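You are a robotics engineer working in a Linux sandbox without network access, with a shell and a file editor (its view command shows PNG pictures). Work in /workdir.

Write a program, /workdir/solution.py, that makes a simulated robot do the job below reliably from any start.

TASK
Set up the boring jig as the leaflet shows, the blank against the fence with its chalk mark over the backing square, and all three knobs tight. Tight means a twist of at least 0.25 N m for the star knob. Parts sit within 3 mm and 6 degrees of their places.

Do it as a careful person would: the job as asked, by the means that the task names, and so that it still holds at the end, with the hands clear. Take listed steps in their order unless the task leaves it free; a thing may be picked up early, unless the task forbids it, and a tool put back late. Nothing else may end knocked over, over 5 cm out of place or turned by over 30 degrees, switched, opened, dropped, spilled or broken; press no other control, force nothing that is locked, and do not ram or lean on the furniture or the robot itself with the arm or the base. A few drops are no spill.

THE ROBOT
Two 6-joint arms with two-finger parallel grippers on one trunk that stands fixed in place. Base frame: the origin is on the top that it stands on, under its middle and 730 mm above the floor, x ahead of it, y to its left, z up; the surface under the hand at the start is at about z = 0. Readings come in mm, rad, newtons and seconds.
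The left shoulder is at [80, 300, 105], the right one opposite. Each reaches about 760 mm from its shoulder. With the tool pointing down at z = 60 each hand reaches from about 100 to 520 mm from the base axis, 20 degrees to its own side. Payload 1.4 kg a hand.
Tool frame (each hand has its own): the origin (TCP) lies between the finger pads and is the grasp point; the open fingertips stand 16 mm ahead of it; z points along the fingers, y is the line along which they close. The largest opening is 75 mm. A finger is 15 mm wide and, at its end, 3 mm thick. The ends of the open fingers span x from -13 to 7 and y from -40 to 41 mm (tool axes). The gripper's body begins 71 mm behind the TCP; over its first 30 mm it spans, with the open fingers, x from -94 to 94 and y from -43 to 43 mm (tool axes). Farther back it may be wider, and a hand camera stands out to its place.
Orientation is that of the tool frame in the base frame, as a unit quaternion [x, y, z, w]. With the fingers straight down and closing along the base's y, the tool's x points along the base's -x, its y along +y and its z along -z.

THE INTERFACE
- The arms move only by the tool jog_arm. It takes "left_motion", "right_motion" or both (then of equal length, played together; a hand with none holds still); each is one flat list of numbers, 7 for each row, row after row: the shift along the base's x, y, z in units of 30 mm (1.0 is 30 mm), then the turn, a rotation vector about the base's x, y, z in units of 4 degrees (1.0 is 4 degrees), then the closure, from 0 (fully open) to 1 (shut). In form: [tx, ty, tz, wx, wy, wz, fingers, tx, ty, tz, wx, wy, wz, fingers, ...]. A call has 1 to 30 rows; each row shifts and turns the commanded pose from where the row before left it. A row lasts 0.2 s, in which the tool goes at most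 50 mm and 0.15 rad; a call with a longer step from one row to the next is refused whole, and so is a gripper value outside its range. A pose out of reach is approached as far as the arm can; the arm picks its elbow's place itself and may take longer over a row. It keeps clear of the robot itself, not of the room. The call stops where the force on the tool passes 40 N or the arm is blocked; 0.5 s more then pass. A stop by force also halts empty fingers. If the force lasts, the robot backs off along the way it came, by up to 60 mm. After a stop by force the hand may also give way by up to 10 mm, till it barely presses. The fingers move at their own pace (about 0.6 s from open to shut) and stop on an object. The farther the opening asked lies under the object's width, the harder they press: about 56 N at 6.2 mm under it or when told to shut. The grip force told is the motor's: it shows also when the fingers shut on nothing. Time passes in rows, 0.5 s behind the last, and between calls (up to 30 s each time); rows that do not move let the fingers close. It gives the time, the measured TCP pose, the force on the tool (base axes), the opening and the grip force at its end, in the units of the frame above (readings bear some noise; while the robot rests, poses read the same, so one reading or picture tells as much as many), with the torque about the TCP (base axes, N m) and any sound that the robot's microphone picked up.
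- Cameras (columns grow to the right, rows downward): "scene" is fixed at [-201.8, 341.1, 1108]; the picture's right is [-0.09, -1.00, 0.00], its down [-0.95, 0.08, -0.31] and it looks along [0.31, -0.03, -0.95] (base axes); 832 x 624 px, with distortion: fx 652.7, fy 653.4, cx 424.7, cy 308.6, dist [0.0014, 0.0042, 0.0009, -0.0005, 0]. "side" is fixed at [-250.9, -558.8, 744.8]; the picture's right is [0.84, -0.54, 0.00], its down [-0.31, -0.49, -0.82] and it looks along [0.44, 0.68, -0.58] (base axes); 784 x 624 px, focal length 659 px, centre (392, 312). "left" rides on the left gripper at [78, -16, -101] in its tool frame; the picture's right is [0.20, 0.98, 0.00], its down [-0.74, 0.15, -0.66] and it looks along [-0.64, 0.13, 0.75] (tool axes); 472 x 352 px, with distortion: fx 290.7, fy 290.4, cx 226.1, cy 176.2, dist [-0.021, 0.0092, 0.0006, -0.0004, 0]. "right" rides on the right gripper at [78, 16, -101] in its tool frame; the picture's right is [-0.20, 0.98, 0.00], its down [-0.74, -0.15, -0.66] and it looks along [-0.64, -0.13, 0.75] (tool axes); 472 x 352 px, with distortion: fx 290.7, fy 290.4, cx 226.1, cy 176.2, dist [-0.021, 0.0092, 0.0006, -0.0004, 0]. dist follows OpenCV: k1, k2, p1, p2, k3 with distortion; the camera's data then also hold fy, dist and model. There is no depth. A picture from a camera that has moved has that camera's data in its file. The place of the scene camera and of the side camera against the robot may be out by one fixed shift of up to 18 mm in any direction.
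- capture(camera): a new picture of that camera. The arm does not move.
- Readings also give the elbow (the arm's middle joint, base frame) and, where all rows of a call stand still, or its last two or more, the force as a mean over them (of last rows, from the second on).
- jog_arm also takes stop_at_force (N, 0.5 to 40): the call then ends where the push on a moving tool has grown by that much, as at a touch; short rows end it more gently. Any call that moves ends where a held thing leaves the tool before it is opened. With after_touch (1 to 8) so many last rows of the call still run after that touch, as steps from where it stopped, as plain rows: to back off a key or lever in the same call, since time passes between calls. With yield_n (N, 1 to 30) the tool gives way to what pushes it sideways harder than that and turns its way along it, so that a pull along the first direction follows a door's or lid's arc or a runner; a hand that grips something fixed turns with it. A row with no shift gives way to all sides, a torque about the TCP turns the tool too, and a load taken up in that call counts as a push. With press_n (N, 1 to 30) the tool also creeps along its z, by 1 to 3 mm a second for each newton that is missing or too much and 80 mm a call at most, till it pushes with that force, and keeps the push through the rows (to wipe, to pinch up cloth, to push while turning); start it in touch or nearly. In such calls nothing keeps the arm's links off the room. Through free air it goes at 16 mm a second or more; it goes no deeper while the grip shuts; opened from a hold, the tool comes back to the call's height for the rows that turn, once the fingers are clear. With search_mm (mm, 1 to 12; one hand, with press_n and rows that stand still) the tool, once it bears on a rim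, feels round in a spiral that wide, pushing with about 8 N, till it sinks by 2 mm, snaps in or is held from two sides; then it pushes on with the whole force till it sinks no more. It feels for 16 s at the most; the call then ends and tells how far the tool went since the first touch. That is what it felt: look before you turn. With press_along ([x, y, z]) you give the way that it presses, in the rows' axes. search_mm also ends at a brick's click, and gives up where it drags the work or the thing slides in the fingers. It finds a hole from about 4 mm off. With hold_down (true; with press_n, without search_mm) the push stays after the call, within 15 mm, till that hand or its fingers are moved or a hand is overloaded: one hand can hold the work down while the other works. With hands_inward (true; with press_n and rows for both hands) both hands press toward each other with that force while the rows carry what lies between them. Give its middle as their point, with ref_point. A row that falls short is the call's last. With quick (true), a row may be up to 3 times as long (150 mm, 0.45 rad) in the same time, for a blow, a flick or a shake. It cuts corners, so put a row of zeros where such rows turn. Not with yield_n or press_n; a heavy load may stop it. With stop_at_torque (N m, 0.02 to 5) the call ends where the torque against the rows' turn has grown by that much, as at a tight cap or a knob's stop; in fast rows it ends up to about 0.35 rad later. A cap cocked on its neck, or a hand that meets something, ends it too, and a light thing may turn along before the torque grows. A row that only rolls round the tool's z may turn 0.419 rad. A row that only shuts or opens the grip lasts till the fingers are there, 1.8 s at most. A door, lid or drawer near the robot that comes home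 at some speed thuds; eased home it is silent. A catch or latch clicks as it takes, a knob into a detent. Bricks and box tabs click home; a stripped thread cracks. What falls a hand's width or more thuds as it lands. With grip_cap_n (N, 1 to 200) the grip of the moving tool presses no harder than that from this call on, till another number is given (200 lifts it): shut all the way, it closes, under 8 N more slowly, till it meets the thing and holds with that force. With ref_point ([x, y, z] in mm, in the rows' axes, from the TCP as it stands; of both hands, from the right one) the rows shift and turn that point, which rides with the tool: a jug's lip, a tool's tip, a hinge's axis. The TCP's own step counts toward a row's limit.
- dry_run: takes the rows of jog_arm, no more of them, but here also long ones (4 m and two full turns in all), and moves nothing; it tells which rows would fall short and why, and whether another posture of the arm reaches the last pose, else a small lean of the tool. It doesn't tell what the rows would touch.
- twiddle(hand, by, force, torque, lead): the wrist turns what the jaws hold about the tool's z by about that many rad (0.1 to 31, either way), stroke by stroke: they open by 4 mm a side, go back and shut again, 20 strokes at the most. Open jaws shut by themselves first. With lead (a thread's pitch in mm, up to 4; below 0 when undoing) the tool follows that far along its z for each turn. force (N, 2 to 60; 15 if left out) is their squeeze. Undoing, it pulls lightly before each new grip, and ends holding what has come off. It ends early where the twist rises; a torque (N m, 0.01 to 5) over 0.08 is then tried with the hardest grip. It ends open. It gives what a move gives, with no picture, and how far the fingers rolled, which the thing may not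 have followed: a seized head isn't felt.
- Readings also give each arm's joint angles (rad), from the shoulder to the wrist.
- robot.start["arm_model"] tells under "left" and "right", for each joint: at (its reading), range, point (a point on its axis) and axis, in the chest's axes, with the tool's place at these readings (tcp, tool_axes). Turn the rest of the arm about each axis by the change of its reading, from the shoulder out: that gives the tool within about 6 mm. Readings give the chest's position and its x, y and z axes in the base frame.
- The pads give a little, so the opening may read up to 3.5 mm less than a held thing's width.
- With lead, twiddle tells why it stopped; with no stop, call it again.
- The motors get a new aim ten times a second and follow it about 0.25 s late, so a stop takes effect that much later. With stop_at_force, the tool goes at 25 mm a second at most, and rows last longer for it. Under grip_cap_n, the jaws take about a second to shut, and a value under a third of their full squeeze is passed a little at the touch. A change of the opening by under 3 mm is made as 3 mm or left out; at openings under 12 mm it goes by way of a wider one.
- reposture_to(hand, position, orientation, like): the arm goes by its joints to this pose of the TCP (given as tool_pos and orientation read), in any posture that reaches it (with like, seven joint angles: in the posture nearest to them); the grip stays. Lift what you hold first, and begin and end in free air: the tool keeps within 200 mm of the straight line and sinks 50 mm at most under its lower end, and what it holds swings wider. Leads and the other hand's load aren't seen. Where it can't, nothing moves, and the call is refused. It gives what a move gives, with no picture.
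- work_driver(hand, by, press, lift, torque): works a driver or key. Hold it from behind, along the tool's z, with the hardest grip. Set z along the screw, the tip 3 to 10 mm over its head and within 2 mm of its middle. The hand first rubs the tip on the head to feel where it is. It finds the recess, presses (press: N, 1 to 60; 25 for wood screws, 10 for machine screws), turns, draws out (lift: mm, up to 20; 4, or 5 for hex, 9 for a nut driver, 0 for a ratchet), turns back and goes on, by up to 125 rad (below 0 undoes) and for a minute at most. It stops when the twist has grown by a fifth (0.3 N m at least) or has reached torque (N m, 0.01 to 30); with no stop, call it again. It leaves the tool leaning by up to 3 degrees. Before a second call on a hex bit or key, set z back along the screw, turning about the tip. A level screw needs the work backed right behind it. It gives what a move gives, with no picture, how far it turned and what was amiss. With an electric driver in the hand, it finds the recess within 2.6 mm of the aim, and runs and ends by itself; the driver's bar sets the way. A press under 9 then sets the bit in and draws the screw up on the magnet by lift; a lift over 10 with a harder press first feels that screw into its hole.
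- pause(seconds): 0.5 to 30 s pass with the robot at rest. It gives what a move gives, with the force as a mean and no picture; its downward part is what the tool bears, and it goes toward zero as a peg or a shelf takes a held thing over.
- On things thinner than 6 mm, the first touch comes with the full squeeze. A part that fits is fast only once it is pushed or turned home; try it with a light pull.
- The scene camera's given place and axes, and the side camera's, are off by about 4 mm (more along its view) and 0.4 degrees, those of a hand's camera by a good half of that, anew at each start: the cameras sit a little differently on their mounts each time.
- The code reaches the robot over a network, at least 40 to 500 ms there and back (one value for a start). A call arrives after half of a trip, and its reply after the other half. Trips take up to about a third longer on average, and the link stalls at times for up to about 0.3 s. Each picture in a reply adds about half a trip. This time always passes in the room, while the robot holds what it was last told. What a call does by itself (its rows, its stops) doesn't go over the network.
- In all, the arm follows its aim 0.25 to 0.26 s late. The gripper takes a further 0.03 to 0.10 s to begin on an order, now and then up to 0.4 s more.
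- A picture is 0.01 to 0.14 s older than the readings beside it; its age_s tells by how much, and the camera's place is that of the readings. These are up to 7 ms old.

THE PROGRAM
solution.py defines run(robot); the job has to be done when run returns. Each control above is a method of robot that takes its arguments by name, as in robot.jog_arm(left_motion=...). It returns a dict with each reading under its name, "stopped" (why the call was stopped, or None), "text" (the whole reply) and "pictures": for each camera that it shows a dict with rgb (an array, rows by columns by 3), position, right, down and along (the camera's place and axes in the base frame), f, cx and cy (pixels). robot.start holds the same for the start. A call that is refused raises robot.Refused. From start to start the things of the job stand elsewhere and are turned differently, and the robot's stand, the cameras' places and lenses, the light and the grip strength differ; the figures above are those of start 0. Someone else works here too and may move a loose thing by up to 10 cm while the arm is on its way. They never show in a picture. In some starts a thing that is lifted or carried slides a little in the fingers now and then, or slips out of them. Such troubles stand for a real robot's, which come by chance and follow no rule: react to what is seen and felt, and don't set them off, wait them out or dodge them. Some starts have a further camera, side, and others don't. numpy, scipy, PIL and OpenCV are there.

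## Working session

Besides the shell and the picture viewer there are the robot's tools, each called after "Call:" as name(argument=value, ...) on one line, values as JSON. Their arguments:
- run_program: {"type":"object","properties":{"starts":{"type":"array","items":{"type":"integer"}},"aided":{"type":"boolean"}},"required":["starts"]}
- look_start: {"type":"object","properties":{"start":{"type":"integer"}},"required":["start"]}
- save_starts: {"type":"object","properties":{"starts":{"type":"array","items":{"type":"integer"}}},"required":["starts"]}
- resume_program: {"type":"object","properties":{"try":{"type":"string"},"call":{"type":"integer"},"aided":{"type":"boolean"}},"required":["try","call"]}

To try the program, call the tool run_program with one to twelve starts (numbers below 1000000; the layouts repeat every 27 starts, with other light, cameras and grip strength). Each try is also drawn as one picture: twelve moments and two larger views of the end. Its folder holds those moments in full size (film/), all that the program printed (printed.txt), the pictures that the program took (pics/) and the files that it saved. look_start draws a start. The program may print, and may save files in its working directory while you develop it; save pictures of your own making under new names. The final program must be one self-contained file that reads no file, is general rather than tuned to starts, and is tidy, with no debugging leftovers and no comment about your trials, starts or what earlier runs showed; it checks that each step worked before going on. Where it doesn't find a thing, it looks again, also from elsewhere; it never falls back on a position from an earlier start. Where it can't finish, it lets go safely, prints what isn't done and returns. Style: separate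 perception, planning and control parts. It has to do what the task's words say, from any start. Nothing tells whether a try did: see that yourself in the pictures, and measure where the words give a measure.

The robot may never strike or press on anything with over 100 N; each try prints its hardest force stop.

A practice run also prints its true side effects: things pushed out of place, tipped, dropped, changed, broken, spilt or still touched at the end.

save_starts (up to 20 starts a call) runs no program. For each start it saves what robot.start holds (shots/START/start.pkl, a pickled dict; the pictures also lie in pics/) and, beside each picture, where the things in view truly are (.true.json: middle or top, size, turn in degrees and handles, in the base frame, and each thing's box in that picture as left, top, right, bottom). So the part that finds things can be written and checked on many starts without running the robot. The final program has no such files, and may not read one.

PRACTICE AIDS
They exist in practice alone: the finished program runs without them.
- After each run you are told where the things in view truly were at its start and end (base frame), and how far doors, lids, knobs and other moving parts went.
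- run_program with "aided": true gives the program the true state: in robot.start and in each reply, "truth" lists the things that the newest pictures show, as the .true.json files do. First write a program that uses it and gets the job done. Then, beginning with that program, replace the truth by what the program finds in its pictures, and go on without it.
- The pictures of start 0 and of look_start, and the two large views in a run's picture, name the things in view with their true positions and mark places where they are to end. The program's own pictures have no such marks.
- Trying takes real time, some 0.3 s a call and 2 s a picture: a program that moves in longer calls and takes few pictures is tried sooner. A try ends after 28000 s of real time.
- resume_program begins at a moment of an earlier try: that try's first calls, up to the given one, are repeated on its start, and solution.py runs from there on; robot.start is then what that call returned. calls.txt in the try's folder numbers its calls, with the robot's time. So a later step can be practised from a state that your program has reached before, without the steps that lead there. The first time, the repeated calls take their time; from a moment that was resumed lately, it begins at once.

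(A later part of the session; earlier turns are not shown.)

Call:
run_program(starts=[24,12,3,1,8,9,11,25])

```text
start 24: the program ran to its end; ended at 274 s after 122 calls; force stops 0; side effects: none; picture: runs/021_start24/film.png
truly, at the start (base frame, mm): backing square middle [60.0, 129.0, 6.0], turned 26.0 degrees; beech fence middle [420.0, 370.0, 15.0], turned -94.0 degrees; washer middle [371.0, 671.0, 25.0], turned -107.0 degrees; stop pin middle [102.0, 486.0, 18.0], turned -144.0 degrees; washer middle [323.0, 686.0, 25.0], turned -107.0 degrees; stop pin middle [15.0, 573.0, 18.0], turned 12.0 degrees; opener blank middle [360.0, 50.0, 11.0], turned -30.0 degrees; heel block middle [419.0, 155.0, 13.0], turned 101.0 degrees; clamp bar middle [262.0, 166.0, 7.0], turned -92.0 degrees; star knob middle [437.0, 694.0, 14.0], turned 164.0 degrees; star knob middle [435.0, 615.0, 27.0], turned 93.0 degrees; star knob middle [310.0, 595.0, 27.0], turned 177.0 degrees; cross screw middle [463.0, -298.0, 24.0], turned -90.0 degrees; cross screw middle [463.0, -342.0, 24.0], turned -90.0 degrees; screw block middle [463.0, -320.0, 11.0], turned -90.0 degrees; jig base middle [278.0, 350.0, 41.0], turned -90.0 degrees
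truly, at the end (base frame, mm): backing square middle [288.0, 380.0, 32.0], turned 180.0 degrees; beech fence middle [331.0, 350.0, 53.0], turned -90.0 degrees; washer middle [371.0, 670.0, 25.0], turned -107.0 degrees; stop pin middle [102.0, 486.0, 18.0], turned -144.0 degrees; washer middle [322.0, 685.0, 25.0], turned -118.0 degrees; stop pin middle [15.0, 573.0, 18.0], turned 12.0 degrees; opener blank middle [360.0, 50.0, 11.0], turned -30.0 degrees; heel block middle [419.0, 155.0, 13.0], turned 101.0 degrees; clamp bar middle [262.0, 166.0, 7.0], turned -92.0 degrees; star knob middle [437.0, 694.0, 14.0], turned 164.0 degrees; star knob middle [434.0, 616.0, 27.0], turned 93.0 degrees; star knob middle [310.0, 595.0, 27.0], turned 177.0 degrees; knob board middle [369.0, 638.0, 14.0], turned -107.0 degrees; cross screw middle [463.0, -298.0, 24.0], turned -90.0 degrees; cross screw middle [463.0, -342.0, 24.0], turned -90.0 degrees; screw block middle [463.0, -320.0, 11.0], turned -90.0 degrees
    ~~~~~~~~^^^^^^^^^^^^^^^^^^^^^^^
  File "solution.py", line 2183, in fit
    hands.take(thing, plan)
    ~~~~~~~~~~^^^^^^^^^^^^^
  File "solution.py", line 1894, in take
    raise Trouble(f"the fingers did not close on the {kind.name}")
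<run_path>.Trouble: the fingers did not close on the washer

start 12: the program ran to its end; ended at 235 s after 95 calls; force stops 0; side effects: none; picture: runs/021_start12/film.png
truly, at the start (base frame, mm): backing square middle [104.0, 86.0, 6.0], turned 21.0 degrees; beech fence middle [423.0, 250.0, 15.0], turned -90.0 degrees; washer middle [335.0, 527.0, 25.0], turned -90.0 degrees; stop pin middle [481.0, 288.0, 18.0], turned 86.0 degrees; washer middle [285.0, 527.0, 25.0], turned -90.0 degrees; stop pin middle [281.0, 604.0, 18.0], turned 111.0 degrees; opener blank middle [174.0, -65.0, 11.0], turned -14.0 degrees; heel block middle [366.0, -25.0, 13.0], turned -144.0 degrees; clamp bar middle [313.0, -133.0, 7.0], turned -100.0 degrees; star knob middle [484.0, 522.0, 12.0], turned 124.0 degrees; star knob middle [464.0, 446.0, 12.0], turned -141.0 degrees; star knob middle [289.0, 468.0, 27.0], turned -113.0 degrees; cross screwdriver middle [338.0, -225.0, 15.0], turned 0.0 degrees; stop holder middle [208.0, 485.0, 10.0], turned -90.0 degrees; screw block middle [463.0, -420.0, 11.0], turned -90.0 degrees; cast opener middle [258.0, -315.0, 17.0], turned 0.0 degrees
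truly, at the end (base frame, mm): backing square middle [288.0, 280.0, 32.0], turned 180.0 degrees; beech fence middle [331.0, 251.0, 53.0], turned -90.0 degrees; washer middle [335.0, 527.0, 25.0], turned -90.0 degrees; stop pin middle [481.0, 288.0, 18.0], turned 86.0 degrees; washer middle [285.0, 527.0, 25.0], turned -90.0 degrees; stop pin middle [281.0, 604.0, 18.0], turned 111.0 degrees; opener blank middle [174.0, -65.0, 11.0], turned -14.0 degrees; heel block middle [366.0, -25.0, 13.0], turned -144.0 degrees; clamp bar middle [313.0, -133.0, 7.0], turned -100.0 degrees; star knob middle [484.0, 522.0, 12.0], turned 124.0 degrees; star knob middle [464.0, 446.0, 12.0], turned -141.0 degrees; star knob middle [289.0, 468.0, 27.0], turned -113.0 degrees; knob board middle [343.0, 495.0, 14.0], turned -90.0 degrees; stop holder middle [208.0, 485.0, 10.0], turned -90.0 degrees; cross screwdriver middle [338.0, -225.0, 15.0], turned 0.0 degrees; screw block middle [463.0, -420.0, 11.0], turned -90.0 degrees
ds.inspect(thing)
    ~~~~~~~~~~~~~^^^^^^^
  File "solution.py", line 1844, in inspect
    self.study(view, thing)
    ~~~~~~~~~~^^^^^^^^^^^^^
  File "solution.py", line 1851, in study
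    raise Trouble(f"the {thing.kind.name} is not where it was")
<run_path>.Trouble: the washer is not where it was

start 3: the program ran to its end; ended at 239 s after 107 calls; force stops 0; side effects: none; picture: runs/021_start3/film.png
truly, at the start (base frame, mm): backing square middle [228.0, 183.0, 6.0], turned 49.0 degrees; beech fence middle [439.0, 396.0, 15.0], turned -88.0 degrees; washer middle [333.0, 726.0, 25.0], turned -92.0 degrees; stop pin middle [146.0, 607.0, 18.0], turned 28.0 degrees; washer middle [283.0, 728.0, 25.0], turned -92.0 degrees; stop pin middle [107.0, 726.0, 18.0], turned 156.0 degrees; opener blank middle [239.0, 77.0, 11.0], turned -168.0 degrees; heel block middle [116.0, 525.0, 13.0], turned -15.0 degrees; clamp bar middle [474.0, 186.0, 7.0], turned -171.0 degrees; star knob middle [424.0, 777.0, 12.0], turned -156.0 degrees; star knob middle [468.0, 673.0, 12.0], turned -65.0 degrees; star knob middle [336.0, 681.0, 27.0], turned 178.0 degrees; cross screw middle [463.0, -242.0, 24.0], turned -90.0 degrees; thumb nut middle [463.0, -353.0, 23.0], turned -90.0 degrees; oak backboard middle [318.0, -350.0, 41.0], turned -90.0 degrees; screw block middle [463.0, -220.0, 11.0], turned -90.0 degrees
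truly, at the end (base frame, mm): backing square middle [288.0, 480.0, 32.0], turned 90.0 degrees; beech fence middle [331.0, 450.0, 53.0], turned -90.0 degrees; washer middle [333.0, 726.0, 25.0], turned -92.0 degrees; stop pin middle [146.0, 607.0, 18.0], turned 28.0 degrees; washer middle [283.0, 728.0, 25.0], turned -92.0 degrees; stop pin middle [107.0, 726.0, 18.0], turned 156.0 degrees; opener blank middle [239.0, 77.0, 11.0], turned -168.0 degrees; heel block middle [116.0, 525.0, 13.0], turned -15.0 degrees; clamp bar middle [474.0, 186.0, 7.0], turned -171.0 degrees; star knob middle [424.0, 777.0, 12.0], turned -156.0 degrees; star knob middle [468.0, 673.0, 12.0], turned -65.0 degrees; star knob middle [336.0, 681.0, 27.0], turned 178.0 degrees; knob board middle [340.0, 694.0, 14.0], turned -92.0 degrees; stop holder middle [208.0, 685.0, 10.0], turned -90.0 degrees; cross screw middle [463.0, -242.0, 24.0], turned -90.0 degrees; thumb nut middle [463.0, -353.0, 23.0], turned -90.0 degrees
s[self.done])
    ~~~~~~~~^^^^^^^^^^^^^^^^^^^^^^^
  File "solution.py", line 2183, in fit
    hands.take(thing, plan)
    ~~~~~~~~~~^^^^^^^^^^^^^
  File "solution.py", line 1874, in take
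    raise Trouble(f"the {kind.name} is not under the hand")
<run_path>.Trouble: the washer is not under the hand

start 1: the program ran to its end; ended at 269 s after 125 calls; force stops 0; side effects: none; picture: runs/021_start1/film.png
truly, at the start (base frame, mm): backing square middle [277.0, -305.0, 6.0], turned -44.0 degrees; beech fence middle [431.0, -70.0, 15.0], turned -94.0 degrees; washer middle [343.0, 238.0, 25.0], turned -99.0 degrees; stop pin middle [18.0, 91.0, 18.0], turned 26.0 degrees; washer middle [293.0, 246.0, 25.0], turned -99.0 degrees; stop pin middle [119.0, 66.0, 18.0], turned -4.0 degrees; opener blank middle [280.0, -423.0, 11.0], turned 127.0 degrees; heel block middle [14.0, -101.0, 13.0], turned 135.0 degrees; clamp bar middle [403.0, -302.0, 7.0], turned 81.0 degrees; star knob middle [485.0, 201.0, 12.0], turned 155.0 degrees; star knob middle [405.0, 144.0, 27.0], turned 163.0 degrees; star knob middle [328.0, 161.0, 27.0], turned 35.0 degrees; knob board middle [345.0, 205.0, 14.0], turned -99.0 degrees; stop holder middle [208.0, 185.0, 10.0], turned -90.0 degrees; cross screwdriver middle [338.0, -525.0, 15.0], turned 0.0 degrees; jig leaflet middle [612.0, -109.0, 133.0], turned -93.0 degrees
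truly, at the end (base frame, mm): backing square middle [288.0, -20.0, 32.0], turned 0.0 degrees; beech fence middle [331.0, -50.0, 53.0], turned -90.0 degrees; washer middle [343.0, 238.0, 25.0], turned -99.0 degrees; stop pin middle [18.0, 91.0, 18.0], turned 26.0 degrees; washer middle [293.0, 246.0, 25.0], turned -99.0 degrees; stop pin middle [119.0, 66.0, 18.0], turned -4.0 degrees; opener blank middle [280.0, -423.0, 11.0], turned 127.0 degrees; heel block middle [14.0, -101.0, 13.0], turned 135.0 degrees; clamp bar middle [403.0, -302.0, 7.0], turned 81.0 degrees; star knob middle [485.0, 201.0, 12.0], turned 155.0 degrees; star knob middle [405.0, 144.0, 27.0], turned 163.0 degrees; star knob middle [329.0, 161.0, 27.0], turned 35.0 degrees; knob board middle [346.0, 205.0, 14.0], turned -99.0 degrees; jig base middle [278.0, -50.0, 41.0], turned -90.0 degrees; stop holder middle [208.0, 185.0, 10.0], turned -90.0 degrees; jig leaflet middle [612.0, -109.0, 133.0], turned -93.0 degrees
    ~~~~~~~~^^^^^^^^^^^^^^^^^^^^^^^
  File "solution.py", line 2183, in fit
    hands.take(thing, plan)
    ~~~~~~~~~~^^^^^^^^^^^^^
  File "solution.py", line 1894, in take
    raise Trouble(f"the fingers did not close on the {kind.name}")
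<run_path>.Trouble: the fingers did not close on the washer

start 8: the program ran to its end; ended at 352 s after 163 calls; force stops 0; side effects: none; picture: runs/021_start8/film.png
truly, at the start (base frame, mm): backing square middle [210.0, -255.0, 6.0], turned -68.0 degrees; beech fence middle [457.0, -110.0, 15.0], turned -92.0 degrees; washer middle [319.0, 227.0, 25.0], turned -82.0 degrees; stop pin middle [141.0, 56.0, 18.0], turned -75.0 degrees; washer middle [269.0, 220.0, 25.0], turned -82.0 degrees; stop pin middle [140.0, -3.0, 18.0], turned -118.0 degrees; opener blank middle [215.0, -388.0, 11.0], turned 124.0 degrees; heel block middle [371.0, -330.0, 13.0], turned -137.0 degrees; clamp bar middle [85.0, -84.0, 7.0], turned 140.0 degrees; star knob middle [466.0, 238.0, 12.0], turned -60.0 degrees; star knob middle [467.0, 159.0, 12.0], turned -47.0 degrees; star knob middle [328.0, 163.0, 27.0], turned -82.0 degrees; knob board middle [331.0, 196.0, 14.0], turned -82.0 degrees; stop holder middle [208.0, 185.0, 10.0], turned -90.0 degrees; jig leaflet middle [602.0, -151.0, 133.0], turned -91.0 degrees; cross screwdriver middle [338.0, -525.0, 15.0], turned 0.0 degrees
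truly, at the end (base frame, mm): backing square middle [288.0, -20.0, 32.0], turned -90.0 degrees; beech fence middle [331.0, -49.0, 53.0], turned -90.0 degrees; washer middle [332.0, 65.0, 70.0], turned -106.0 degrees; stop pin middle [141.0, 56.0, 18.0], turned -75.0 degrees; washer middle [270.0, 220.0, 25.0], turned -82.0 degrees; stop pin middle [140.0, -3.0, 18.0], turned -118.0 degrees; opener blank middle [215.0, -388.0, 11.0], turned 124.0 degrees; heel block middle [371.0, -330.0, 13.0], turned -137.0 degrees; clamp bar middle [85.0, -84.0, 7.0], turned 140.0 degrees; star knob middle [466.0, 238.0, 12.0], turned -60.0 degrees; star knob middle [467.0, 159.0, 12.0], turned -47.0 degrees; star knob middle [328.0, 164.0, 27.0], turned -82.0 degrees; knob board middle [332.0, 196.0, 14.0], turned -82.0 degrees; stop holder middle [208.0, 185.0, 10.0], turned -90.0 degrees; cross screwdriver middle [338.0, -525.0, 15.0], turned 0.0 degrees; cast opener middle [258.0, -615.0, 17.0], turned 0.0 degrees
ds.inspect(thing)
    ~~~~~~~~~~~~~^^^^^^^
  File "solution.py", line 1844, in inspect
    self.study(view, thing)
    ~~~~~~~~~~^^^^^^^^^^^^^
  File "solution.py", line 1851, in study
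    raise Trouble(f"the {thing.kind.name} is not where it was")
<run_path>.Trouble: the washer is not where it was

start 9: the program ran to its end; ended at 386 s after 166 calls; force stops 0; side effects: none; picture: runs/021_start9/film.png
truly, at the start (base frame, mm): backing square middle [7.0, -146.0, 6.0], turned -93.0 degrees; beech fence middle [430.0, -70.0, 15.0], turned -98.0 degrees; washer middle [348.0, 235.0, 25.0], turned -94.0 degrees; stop pin middle [517.0, 251.0, 18.0], turned -57.0 degrees; washer middle [298.0, 239.0, 25.0], turned -94.0 degrees; stop pin middle [358.0, 341.0, 18.0], turned -14.0 degrees; opener blank middle [309.0, -308.0, 11.0], turned 16.0 degrees; heel block middle [81.0, -56.0, 13.0], turned 171.0 degrees; clamp bar middle [260.0, -425.0, 7.0], turned 47.0 degrees; star knob middle [422.0, 230.0, 27.0], turned 101.0 degrees; star knob middle [444.0, 158.0, 14.0], turned 66.0 degrees; star knob middle [302.0, 165.0, 27.0], turned 22.0 degrees; knob board middle [354.0, 203.0, 14.0], turned -94.0 degrees; stop holder middle [208.0, 185.0, 10.0], turned -90.0 degrees; cross screwdriver middle [338.0, -525.0, 15.0], turned 0.0 degrees; jig base middle [278.0, -50.0, 41.0], turned -90.0 degrees
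truly, at the end (base frame, mm): backing square middle [288.0, -20.0, 32.0], turned 0.0 degrees; beech fence middle [332.0, -51.0, 53.0], turned -90.0 degrees; washer middle [346.0, 236.0, 25.0], turned -94.0 degrees; stop pin middle [517.0, 251.0, 18.0], turned -57.0 degrees; washer middle [296.0, 239.0, 25.0], turned -94.0 degrees; stop pin middle [358.0, 341.0, 18.0], turned -14.0 degrees; opener blank middle [309.0, -308.0, 11.0], turned 16.0 degrees; heel block middle [81.0, -56.0, 13.0], turned 171.0 degrees; clamp bar middle [260.0, -425.0, 7.0], turned 47.0 degrees; star knob middle [420.0, 230.0, 27.0], turned 101.0 degrees; star knob middle [444.0, 158.0, 14.0], turned 66.0 degrees; star knob middle [301.0, 166.0, 27.0], turned 22.0 degrees; knob board middle [353.0, 203.0, 14.0], turned -94.0 degrees; jig base middle [278.0, -50.0, 41.0], turned -90.0 degrees; stop holder middle [208.0, 185.0, 10.0], turned -90.0 degrees; jig leaflet middle [617.0, -85.0, 133.0], turned -94.0 degrees
    ~~~~~~~~^^^^^^^^^^^^^^^^^^^^^^^
  File "solution.py", line 2183, in fit
    hands.take(thing, plan)
    ~~~~~~~~~~^^^^^^^^^^^^^
  File "solution.py", line 1894, in take
    raise Trouble(f"the fingers did not close on the {kind.name}")
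<run_path>.Trouble: the fingers did not close on the washer

start 11: the program ran to its end; ended at 189 s after 86 calls; force stops 0; side effects: none; picture: runs/021_start11/film.png
truly, at the start (base frame, mm): backing square middle [-4.0, 179.0, 6.0], turned -77.0 degrees; beech fence middle [373.0, 218.0, 15.0], turned -94.0 degrees; washer middle [268.0, 605.0, 25.0], turned -89.0 degrees; stop pin middle [131.0, 633.0, 18.0], turned 12.0 degrees; washer middle [218.0, 604.0, 25.0], turned -89.0 degrees; stop pin middle [314.0, 692.0, 18.0], turned -42.0 degrees; opener blank middle [201.0, 49.0, 11.0], turned -80.0 degrees; heel block middle [145.0, -98.0, 13.0], turned 156.0 degrees; clamp bar middle [109.0, 10.0, 7.0], turned 158.0 degrees; star knob middle [429.0, 588.0, 12.0], turned 89.0 degrees; star knob middle [419.0, 504.0, 12.0], turned -180.0 degrees; star knob middle [269.0, 541.0, 27.0], turned -89.0 degrees; cross screw middle [413.0, -348.0, 24.0], turned -90.0 degrees; screw block middle [413.0, -370.0, 11.0], turned -90.0 degrees; cross screw middle [413.0, -392.0, 24.0], turned -90.0 degrees; jig leaflet middle [571.0, 290.0, 133.0], turned -94.0 degrees
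truly, at the end (base frame, mm): backing square middle [238.0, 330.0, 32.0], turned 0.0 degrees; beech fence middle [281.0, 300.0, 53.0], turned -90.0 degrees; washer middle [268.0, 605.0, 25.0], turned -89.0 degrees; stop pin middle [131.0, 633.0, 18.0], turned 12.0 degrees; washer middle [218.0, 604.0, 25.0], turned -89.0 degrees; stop pin middle [314.0, 692.0, 18.0], turned -42.0 degrees; opener blank middle [201.0, 49.0, 11.0], turned -80.0 degrees; heel block middle [145.0, -98.0, 13.0], turned 156.0 degrees; clamp bar middle [109.0, 10.0, 7.0], turned 158.0 degrees; star knob middle [429.0, 588.0, 12.0], turned 89.0 degrees; star knob middle [419.0, 504.0, 12.0], turned -180.0 degrees; star knob middle [269.0, 541.0, 27.0], turned -89.0 degrees; knob board middle [276.0, 573.0, 14.0], turned -89.0 degrees; cross screw middle [413.0, -348.0, 24.0], turned -90.0 degrees; screw block middle [413.0, -370.0, 11.0], turned -90.0 degrees; cross screw middle [413.0, -392.0, 24.0], turned -90.0 degrees
ds.inspect(thing)
    ~~~~~~~~~~~~~^^^^^^^
  File "solution.py", line 1844, in inspect
    self.study(view, thing)
    ~~~~~~~~~~^^^^^^^^^^^^^
  File "solution.py", line 1851, in study
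    raise Trouble(f"the {thing.kind.name} is not where it was")
<run_path>.Trouble: the washer is not where it was

start 25: the program ran to its end; ended at 222 s after 94 calls; force stops 0; side effects: none; picture: runs/021_start25/film.png
truly, at the start (base frame, mm): backing square middle [97.0, 35.0, 6.0], turned 11.0 degrees; beech fence middle [447.0, 199.0, 15.0], turned 97.0 degrees; washer middle [350.0, 488.0, 25.0], turned -88.0 degrees; stop pin middle [128.0, 196.0, 18.0], turned 179.0 degrees; washer middle [300.0, 487.0, 25.0], turned -88.0 degrees; stop pin middle [133.0, 367.0, 18.0], turned 75.0 degrees; opener blank middle [196.0, -97.0, 11.0], turned 14.0 degrees; heel block middle [464.0, 5.0, 13.0], turned 158.0 degrees; clamp bar middle [389.0, -18.0, 7.0], turned -167.0 degrees; star knob middle [369.0, 549.0, 12.0], turned -139.0 degrees; star knob middle [494.0, 448.0, 12.0], turned -162.0 degrees; star knob middle [352.0, 424.0, 27.0], turned -88.0 degrees; cross screwdriver middle [338.0, -275.0, 15.0], turned 0.0 degrees; cast opener middle [258.0, -365.0, 17.0], turned 0.0 degrees; cross screw middle [463.0, -448.0, 24.0], turned -90.0 degrees; screw block middle [463.0, -470.0, 11.0], turned -90.0 degrees
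truly, at the end (base frame, mm): backing square middle [288.0, 230.0, 32.0], turned 90.0 degrees; beech fence middle [331.0, 201.0, 53.0], turned 90.0 degrees; washer middle [350.0, 488.0, 25.0], turned -88.0 degrees; stop pin middle [128.0, 196.0, 18.0], turned 179.0 degrees; washer middle [300.0, 487.0, 25.0], turned -88.0 degrees; stop pin middle [133.0, 367.0, 18.0], turned 75.0 degrees; opener blank middle [196.0, -97.0, 11.0], turned 14.0 degrees; heel block middle [464.0, 5.0, 13.0], turned 158.0 degrees; clamp bar middle [389.0, -18.0, 7.0], turned -167.0 degrees; star knob middle [369.0, 549.0, 12.0], turned -139.0 degrees; star knob middle [494.0, 448.0, 12.0], turned -162.0 degrees; star knob middle [352.0, 424.0, 27.0], turned -88.0 degrees; knob board middle [359.0, 457.0, 14.0], turned -88.0 degrees; stop holder middle [208.0, 435.0, 10.0], turned -90.0 degrees; cast opener middle [258.0, -365.0, 17.0], turned 0.0 degrees; oak backboard middle [318.0, -600.0, 41.0], turned -90.0 degrees
ds.inspect(thing)
    ~~~~~~~~~~~~~^^^^^^^
  File "solution.py", line 1844, in inspect
    self.study(view, thing)
    ~~~~~~~~~~^^^^^^^^^^^^^
  File "solution.py", line 1851, in study
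    raise Trouble(f"the {thing.kind.name} is not where it was")
<run_path>.Trouble: the washer is not where it was
```

```bash
cd /workdir; tail -12 top.txt; grep -h "gauge\|peck\|or slid\|adrift\|stopped" runs/021*/log.txt | cut -c1-120; for s in 24 12 3 8 11; do echo == $s; sed -n '/STEP left washer/,$p' runs/021_start$s/log.txt | grep -v "travel\|settle\|File\|~\|^    \|Trace" | cut -c1-150 | head -24; done
```

```text
01:47:47
89.0 python3.13 4.9 process_a+ 4.9 kdamond.0 4.9 python3.13 
01:48:47
103.1 python3.13 0.0 process_a+ 0.0 kthreadd 0.0 pool_work+ 
01:49:47
0.0 process_a+ 0.0 kthreadd 0.0 pool_work+ 0.0 kworker/R+ 
01:50:47
24.7 python3.13 4.9 python3.13 0.0 process_a+ 0.0 kthreadd 
01:51:48
0.0 process_a+ 0.0 kthreadd 0.0 pool_work+ 0.0 kworker/R+ 
01:52:48
4.9 bash 0.0 process_a+ 0.0 kthreadd 0.0 pool_work+ 
54/150     gauge 2.19 [ 0.31 -0.43  9.78] [0.7 1.1 1.5]
58/156     peck (0, 0) [ 0.44 -0.05 -5.08] [ 0.6  1.1 -0.3]
81/192     peck (0, 0) [ 0.27 -0.29 -4.72] [-0.8 -0.9 -2.3]
38/107     gauge 1.2 [ 0.97 -0.1  10.81] [ 0.7 -0.9  3.8]
44/116     peck (0, 0) [ 0.16 -0.4  -3.89] [-3.1  1.8 -2.4]
67/156     peck (0, 0) [-0.57  0.64 -5.29] [ 0.8  0.  -1.9]
38/120     gauge 1.54 [ 0.62 -1.59 10.44] [-0.6  0.7  2.2]
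44/131     peck (0, 0) [ 0.23 -0.68 -1.3 ] [-0.5  1.3  3.3]
48/139     peck (0, 0) [ 0.63 -0.59 -1.31] [ 0.4 -0.3  3.7]
52/147     peck (0.9, 0) [ 0.24 -0.38 -4.61] [0.6 1.7 0.1]
75/193     peck (0, 0) [-0.49 -0.02 -5.29] [ 1.5 -0.2 -2.2]
36/116     gauge 1.26 [-0.05 -0.04 10.73] [-0.9  0.7  2.4]
41/124     peck (0, 0) [ 0.26  0.43 -3.6 ] [0.1 0.9 0.1]
64/166     peck (0, 0) [-0.22  0.71 -4.75] [ 0.8  0.3 -2.6]
36/114   or slid 0.58 134 [-1.44  0.24  0.79] [-0.16  0.18 -0.1 ]
38/120     gauge 0.15 [ 0.62 -0.93 11.84] [-1.1  0.6  3.9]
44/130     peck (0, 0) [ 1.53 -0.68 -1.36] [-0.5 -0.5  3.3]
48/138     peck (0, 0) [-0.14 -0.38 -4.29] [-1.1  0.3 -0.3]
71/179     peck (0, 0) [-0.14 -0.08 -0.16] [0.6 0.4 0.8]
74/184     peck (0, 0) [ 0.19 -0.35 -4.72] [ 1.8  0.4 -2. ]
33/101   or slid 0.72 120 [ 0.15 -0.03 -1.72] [0.24 2.38 0.19]
35/106     gauge 0.25 [-0.76  0.37 11.73] [0.9 1.5 2.8]
40/114     peck (0, 0) [ 0.18  0.36 -4.99] [-0.8 -0.3  0.4]
59/146   or slid 0.54 198 [-3.2   0.24  3.07] [ 0.15 -0.02  0.11]
65/157     peck (0, 0) [ 0.17  0.17 -2.94] [ 0.4  0.9 -1.5]
54/156   or slid 0.66 129 [-1.1  -0.05  1.47] [ 0.07 -1.64  0.15]
56/162     gauge 2.11 [ 0.45 -0.15  9.86] [0.9 1.1 0.6]
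62/171     peck (0, 0) [ 0.19 -0.54 -0.36] [1.4 1.5 1.8]
66/178     peck (0, 0) [ 0.13  0.48 -0.31] [3.2 3.8 2.7]
69/183     peck (0.9, 0) [-0.03  0.67 -0.6 ] [0.2 0.8 2.2]
73/190     peck (-0.9, 0) [ 1.06 -0.74 -4.77] [ 0.4 -0.3 -0.3]
97/228     peck (0, 0) [-0.62  0.06 -6.05] [ 0.8  0.  -1.7]
136/304     gauge -2.22 [ 0.79 -1.1   9.23] [ 0.  -0.6  2.1]
141/311     peck (0, 0) [-0.41  0.14 -5.47] [-1.1  1.2  0.3]
63/173   or slid 0.71 134 [-2.65  0.28  3.22] [-0.09 -1.21  0.25]
65/179     gauge 4.06 [0.62 0.59 7.91] [0.8 1.  1.8]
66/182     gauge 4.62 [-0.16  1.18  7.35] [ 1.7 -0.2  4. ]
70/188     peck (0, 0) [-0.08  0.4  -4.16] [0.1 0.3 0.3]
94/234     peck (0, 0) [ 0.11 -0.31 -0.62] [-1.2 -0.1 -2.6]
98/242     peck (0, 0) [ 0.06 -0.4  -0.38] [1.2 1.4 0.3]
101/248     peck (0.9, 0) [ 0.4   0.4  -0.71] [1.1 1.8 0.7]
105/256     peck (-0.9, 0) [ 0.63 -1.68 -1.11] [1.5 2.5 1.1]
108/259   or slid 0.78 229 [ 5.21  0.08 -1.83] [-0.07 -0.02 -0.06]
113/271     peck (0, 0) [-0.07  0.58 -3.8 ] [ 0.3 -0.1 -1.8]
== 24
73/182 STEP left washer
75/187   examine washer [0.73 0.74 0.38 0.59 0.52 0.44] [ 0.34 -0.17  3.69  0.02  0.02  0.  ]
75/187   examine knob board [0.13 0.11 0.46 0.15 0.18 0.51] [-25.07   7.84  -0.69   0.03  -0.   -81.02]
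75/187   examine washer [0.69 0.76 0.35 0.51 0.54 0.36] [-0.74 -0.16  1.84  0.01 -0.   -0.  ]
75/187  plan left 0 1.49 39 True 7.0
78/197   refine washer 0.68 72 [-1.97  1.42  0.98 -0.07 -0.05  0.41]
82/206     at grasp [ 0.    0.18 -1.67] [-0.9 -2.5 -0.6]
83/208     at grasp [-0.46 -1.02 -0.19] [1.4 2.1 0.5]
84/209     gripped 0.0 24 43.4
86/212 TROUBLE the fingers did not close on the washer
89/216   examine washer [0.71 0.72 0.38 0.54 0.52 0.4 ] [ 0.34 -0.59 -0.97  0.03  0.    0.  ]
89/216   examine knob board [0.36 0.23 0.61 0.34 0.23 0.56] [-4.05  3.19  0.32  0.02  0.05 -1.25]
89/216   examine washer [0.63 0.7  0.35 0.32 0.32 0.39] [ 0.9  -0.15 -1.46 -0.01 -0.   -0.  ]
89/216  plan left 0 1.48 39 True 7.0
91/220   refine washer 0.67 72 [-0.    0.36  0.78 -0.01 -0.05 -0.87]
94/226     at grasp [0.13 0.07 0.54] [1.5 0.6 0.4]
95/228     gripped 0.0 24 43.3
97/230 TROUBLE the fingers did not close on the washer
100/235   examine washer [0.74 0.75 0.38 0.5  0.49 0.4 ] [-0.98 -0.8  -0.83  0.02  0.05  0.  ]
100/235   examine knob board [0.8  0.5  0.62 0.23 0.16 0.57] [-5.12  3.34  3.61 -0.01 -0.03  0.35]
100/235   examine washer [0.51 0.5  0.39] [ 2.43 -1.31 -4.53  0.    0.    0.  ]
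100/235  plan left 0 1.46 39 True 7.0
102/239   refine washer 0.68 72 [ 0.76 -0.15  1.12 -0.05 -0.06  1.57]
106/247     at grasp [ 1.12 -0.26  1.41] [1.3 2.2 0.7]
== 12
84/209 STEP left washer
86/216   examine washer [0.25 0.39 0.25] [ 2.31  3.06 -5.58  0.01 -0.02 -0.  ]
86/216   examine washer [0.23 0.44 0.2  0.25 0.39 0.25] [-49.84   2.57  -3.99   0.03  -0.     0.  ]
86/216 TROUBLE the washer is not where it was
88/219   examine washer [0.26 0.45 0.22] [ 2.4   2.58 -5.31  0.02 -0.02 -0.  ]
88/219   examine washer [0.26 0.45 0.22 0.24 0.24 0.38] [ 2.4   2.58 -5.31  0.02 -0.02 -0.  ]
88/219 TROUBLE the washer is not where it was
90/224   search ['washer']
91/224   search []
93/231   examine washer [0.18 0.31 0.22] [ 3.78  3.75 -8.04 -0.   -0.01 -0.  ]
93/231   examine washer [0.24 0.41 0.23 0.18 0.31 0.22] [-49.18   2.92  -4.53   0.02  -0.01  -0.  ]
93/231 TROUBLE the washer is not where it was
95/234   examine washer [0.24 0.38 0.24] [ 3.58  3.48 -5.87  0.01 -0.01 -0.  ]
95/234   examine washer [0.24 0.23 0.4  0.24 0.38 0.24] [57.23  3.91 -9.03 -0.01  0.01 -0.  ]
95/234 TROUBLE the washer is not where it was
<run_path>.Trouble: the washer is not where it was

== 3
75/174 STEP left washer
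77/178   examine washer [0.81 0.72 0.44 0.66 0.53 0.48] [ 1.3  -1.22  2.96  0.02  0.02  0.  ]
77/178   examine knob board [0.18 0.19 0.46 0.11 0.14 0.31] [-22.99 -11.48  -5.08   0.01  -0.03 -86.48]
77/178   examine pin holder [0.92 0.72 0.49] [-0.52  0.37 -0.86 -0.    0.07 -0.06]
77/178   examine star knob [0.11 0.16 0.32 0.05 0.12 0.18] [ -12.49    4.12    0.02 -170.15  -41.49    0.69]
77/178   examine washer [0.89 0.76 0.45 0.69 0.58 0.46] [ 0.34 -1.49  1.16  0.01  0.01  0.  ]
77/178  plan left 0 1.55 39 True 7.0
80/189   refine washer 0.18 72 [-2.52  1.69 -0.02 -0.01  0.   -0.75]
80/189   examine washer [0.7  0.65 0.42 0.53 0.47 0.44] [-4.    3.51  0.07 -0.05 -0.04  0.  ]
80/189   examine knob board [0.58 0.4  0.56 0.19 0.15 0.5 ] [-4.91  3.54  0.48 -0.06  0.09 -0.66]
80/189   examine pin holder [0.26 0.21 0.47] [ 4.42 -0.29 -0.17  0.02 -0.08  0.1 ]
80/189   examine star knob [0.78 0.54 0.55 0.43 0.32 0.52] [ 1.66 -1.83 -4.35  0.14 -0.67  1.45]
80/189   examine washer [0.92 0.68 0.52 0.84 0.55 0.59] [-4.21  2.85  1.28 -0.03 -0.04 -0.  ]
80/189 TROUBLE the washer is not under the hand
82/194   examine washer [0.9  0.72 0.48 0.67 0.53 0.49] [-0.07 -2.13 -0.43  0.03 -0.02  0.  ]
82/194   examine knob board [0.6  0.39 0.58 0.33 0.23 0.54] [-7.5  -1.34  1.95 -0.02 -0.03 -0.74]
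82/194   examine pin holder [0.15 0.11 0.55] [ 6.96  0.49  0.49 -0.   -0.07  6.1 ]
82/194   examine star knob [0.79 0.55 0.55 0.49 0.38 0.51] [ 0.13  1.07  0.38  0.46 -0.26 -0.53]
82/194   examine washer [0.84 0.62 0.52 0.56 0.4  0.53] [ 1.81 -1.8  -1.99  0.02  0.02  0.  ]
82/194  plan left 0 1.52 39 True 7.0
84/200   refine washer 0.62 72 [ 0.04  2.09  0.58 -0.1  -0.05  0.98]
87/206     at grasp [0.38 0.4  1.49] [1.4 2.5 0.6]
88/208     at grasp [-0.02 -0.48 -0.86] [1.3 2.8 0.3]
89/208     gripped 0.0 24 43.1
== 8
106/242 STEP left washer
108/246   examine washer [0.8  0.77 0.4  0.57 0.58 0.38] [-1.48  0.94  1.27 -0.   -0.01 -0.  ]
108/246   examine knob board [0.61 0.47 0.5  0.52 0.42 0.48] [-4.95  3.21  3.11  0.05  0.02 -0.56]
108/246   examine star knob [0.51 0.64 0.31 0.15 0.27 0.21] [-0.54  0.98 -2.84  1.34 -0.1  -0.05]
108/246   examine washer [ 0.    0.87 -0.02  0.    0.68 -0.03] [-0.55  1.52  0.41  0.   -0.   -0.  ]
108/246  plan left 0 1.06 39 True 7.0
110/253   refine washer 0.62 72 [ 1.14  1.19  1.6  -0.16 -0.03  2.13]
113/258     at grasp [ 0.    0.49 -1.39] [0.4 0.6 0.6]
114/260     at grasp [-0.66 -0.3   1.01] [ 2.2 -0.7 -0.1]
115/261     gripped 5.2 24 54.6
117/264 TROUBLE the fingers did not close on the washer
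120/268   examine washer [0.39 0.65 0.23 0.28 0.5  0.22] [-0.65 -0.08 -1.13  0.16  0.03  0.  ]
120/268   examine washer [0.39 0.65 0.23 0.25 0.21 0.47] [-0.65 -0.08 -1.13  0.16  0.03  0.  ]
120/268 TROUBLE the washer is not where it was
122/271   examine washer [0.36 0.67 0.21 0.26 0.52 0.19] [-0.15  1.87  2.55 -0.01 -0.02 -0.  ]
122/271   examine washer [0.49 0.63 0.3  0.36 0.67 0.21] [50.13  8.13  0.4  -0.   -0.   -0.  ]
122/271   examine knob board [0.81 0.56 0.55 0.15 0.13 0.44] [ 1.31  3.57  1.22 -0.04 -0.01 -0.81]
122/271   examine star knob [0.79 0.68 0.45 0.45 0.43 0.41] [ 2.29 -0.63  0.4  -1.44 -0.16 -0.16]
122/271  plan left 0 1.06 39 True 7.0
124/278   refine washer 0.65 72 [-0.32  1.46  1.61 -0.13 -0.1  -0.63]
128/285     at grasp [-0.71  0.73 -1.66] [-0.5 -0.3  0.1]
129/287     at grasp [ 0.57 -0.63  1.23] [-3.8  1.3 -2.1]
130/288     gripped 21.6 24 55.1
134/300   base True 0.79 314 [ 0.05 -1.32  0.07 -0.03  0.02  0.08]
== 11
76/170 STEP left washer
78/175   examine washer [0.35 0.37 0.36] [-1.1   2.93 -3.91  0.03  0.01  0.  ]
78/175   examine washer [0.35 0.37 0.36 0.42 0.43 0.38] [-1.1   2.93 -3.91  0.03  0.01  0.  ]
78/175 TROUBLE the washer is not where it was
80/178   examine washer [0.27 0.3  0.35] [ 0.95  3.11 -4.9   0.02  0.    0.  ]
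80/178   examine washer [0.38 0.41 0.36 0.27 0.3  0.35] [-51.25   1.99  -3.66   0.03   0.01   0.  ]
80/178 TROUBLE the washer is not where it was
82/182   search []
84/186   examine washer [0.37 0.44 0.33] [ 1.07  2.77 -3.9   0.02 -0.01  0.  ]
84/186   examine washer [0.37 0.44 0.33 0.31 0.35 0.34] [ 1.07  2.77 -3.9   0.02 -0.01  0.  ]
84/186 TROUBLE the washer is not where it was
86/189   examine washer [0.37 0.41 0.35] [ 0.25  3.5  -5.2   0.01 -0.01  0.  ]
86/189   examine washer [0.41 0.42 0.37 0.37 0.41 0.35] [-52.02   1.95  -3.49   0.03   0.01   0.  ]
86/189 TROUBLE the washer is not where it was
<run_path>.Trouble: the washer is not where it was
```

```bash
cd /workdir; pkill top; pkill -f top.txt; ls; wc -l src/*.py
```

```text
build.py
cal1.pkl
cal1.py
cal2.pkl
cal2.py
cal3.py
cal4.py
col1.py
det_scene_0.pkl
det_scene_20.pkl
dev_tail.py
dim.pkl
ed.py
fin1.py
fin2.py
gr1.py
kin.py
m.py
mont.py
o1.txt
o2.txt
pics
runs
shots
sol.py
solution.py
src
start0
t1.py
t_cal.py
t_col.py
t_det.py
t_det2.py
t_dim.py
t_dim2.py
t_dry.py
t_dry2.py
t_edge.py
t_fine.py
t_h.py
t_leaf.py
t_nb.py
t_plan.py
t_q.py
t_rob.py
t_s.py
t_scene.py
t_sv.py
t_tri.py
t_v.py
t_z.py
t_z2.py
top.txt
v
vis.py
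x1.py
x2.py
x3.py
x4.py
x5.py
    14 src/0_head.py
   143 src/1_geometry.py
   112 src/2_robot.py
   185 src/3_things.py
   176 src/4_vision.py
   188 src/5_search.py
   108 src/6_calibration.py
   257 src/7_eyes.py
   406 src/8_planning.py
   152 src/9_arm.py
   343 src/A_skills.py
   107 src/B_job.py
  2191 total
```

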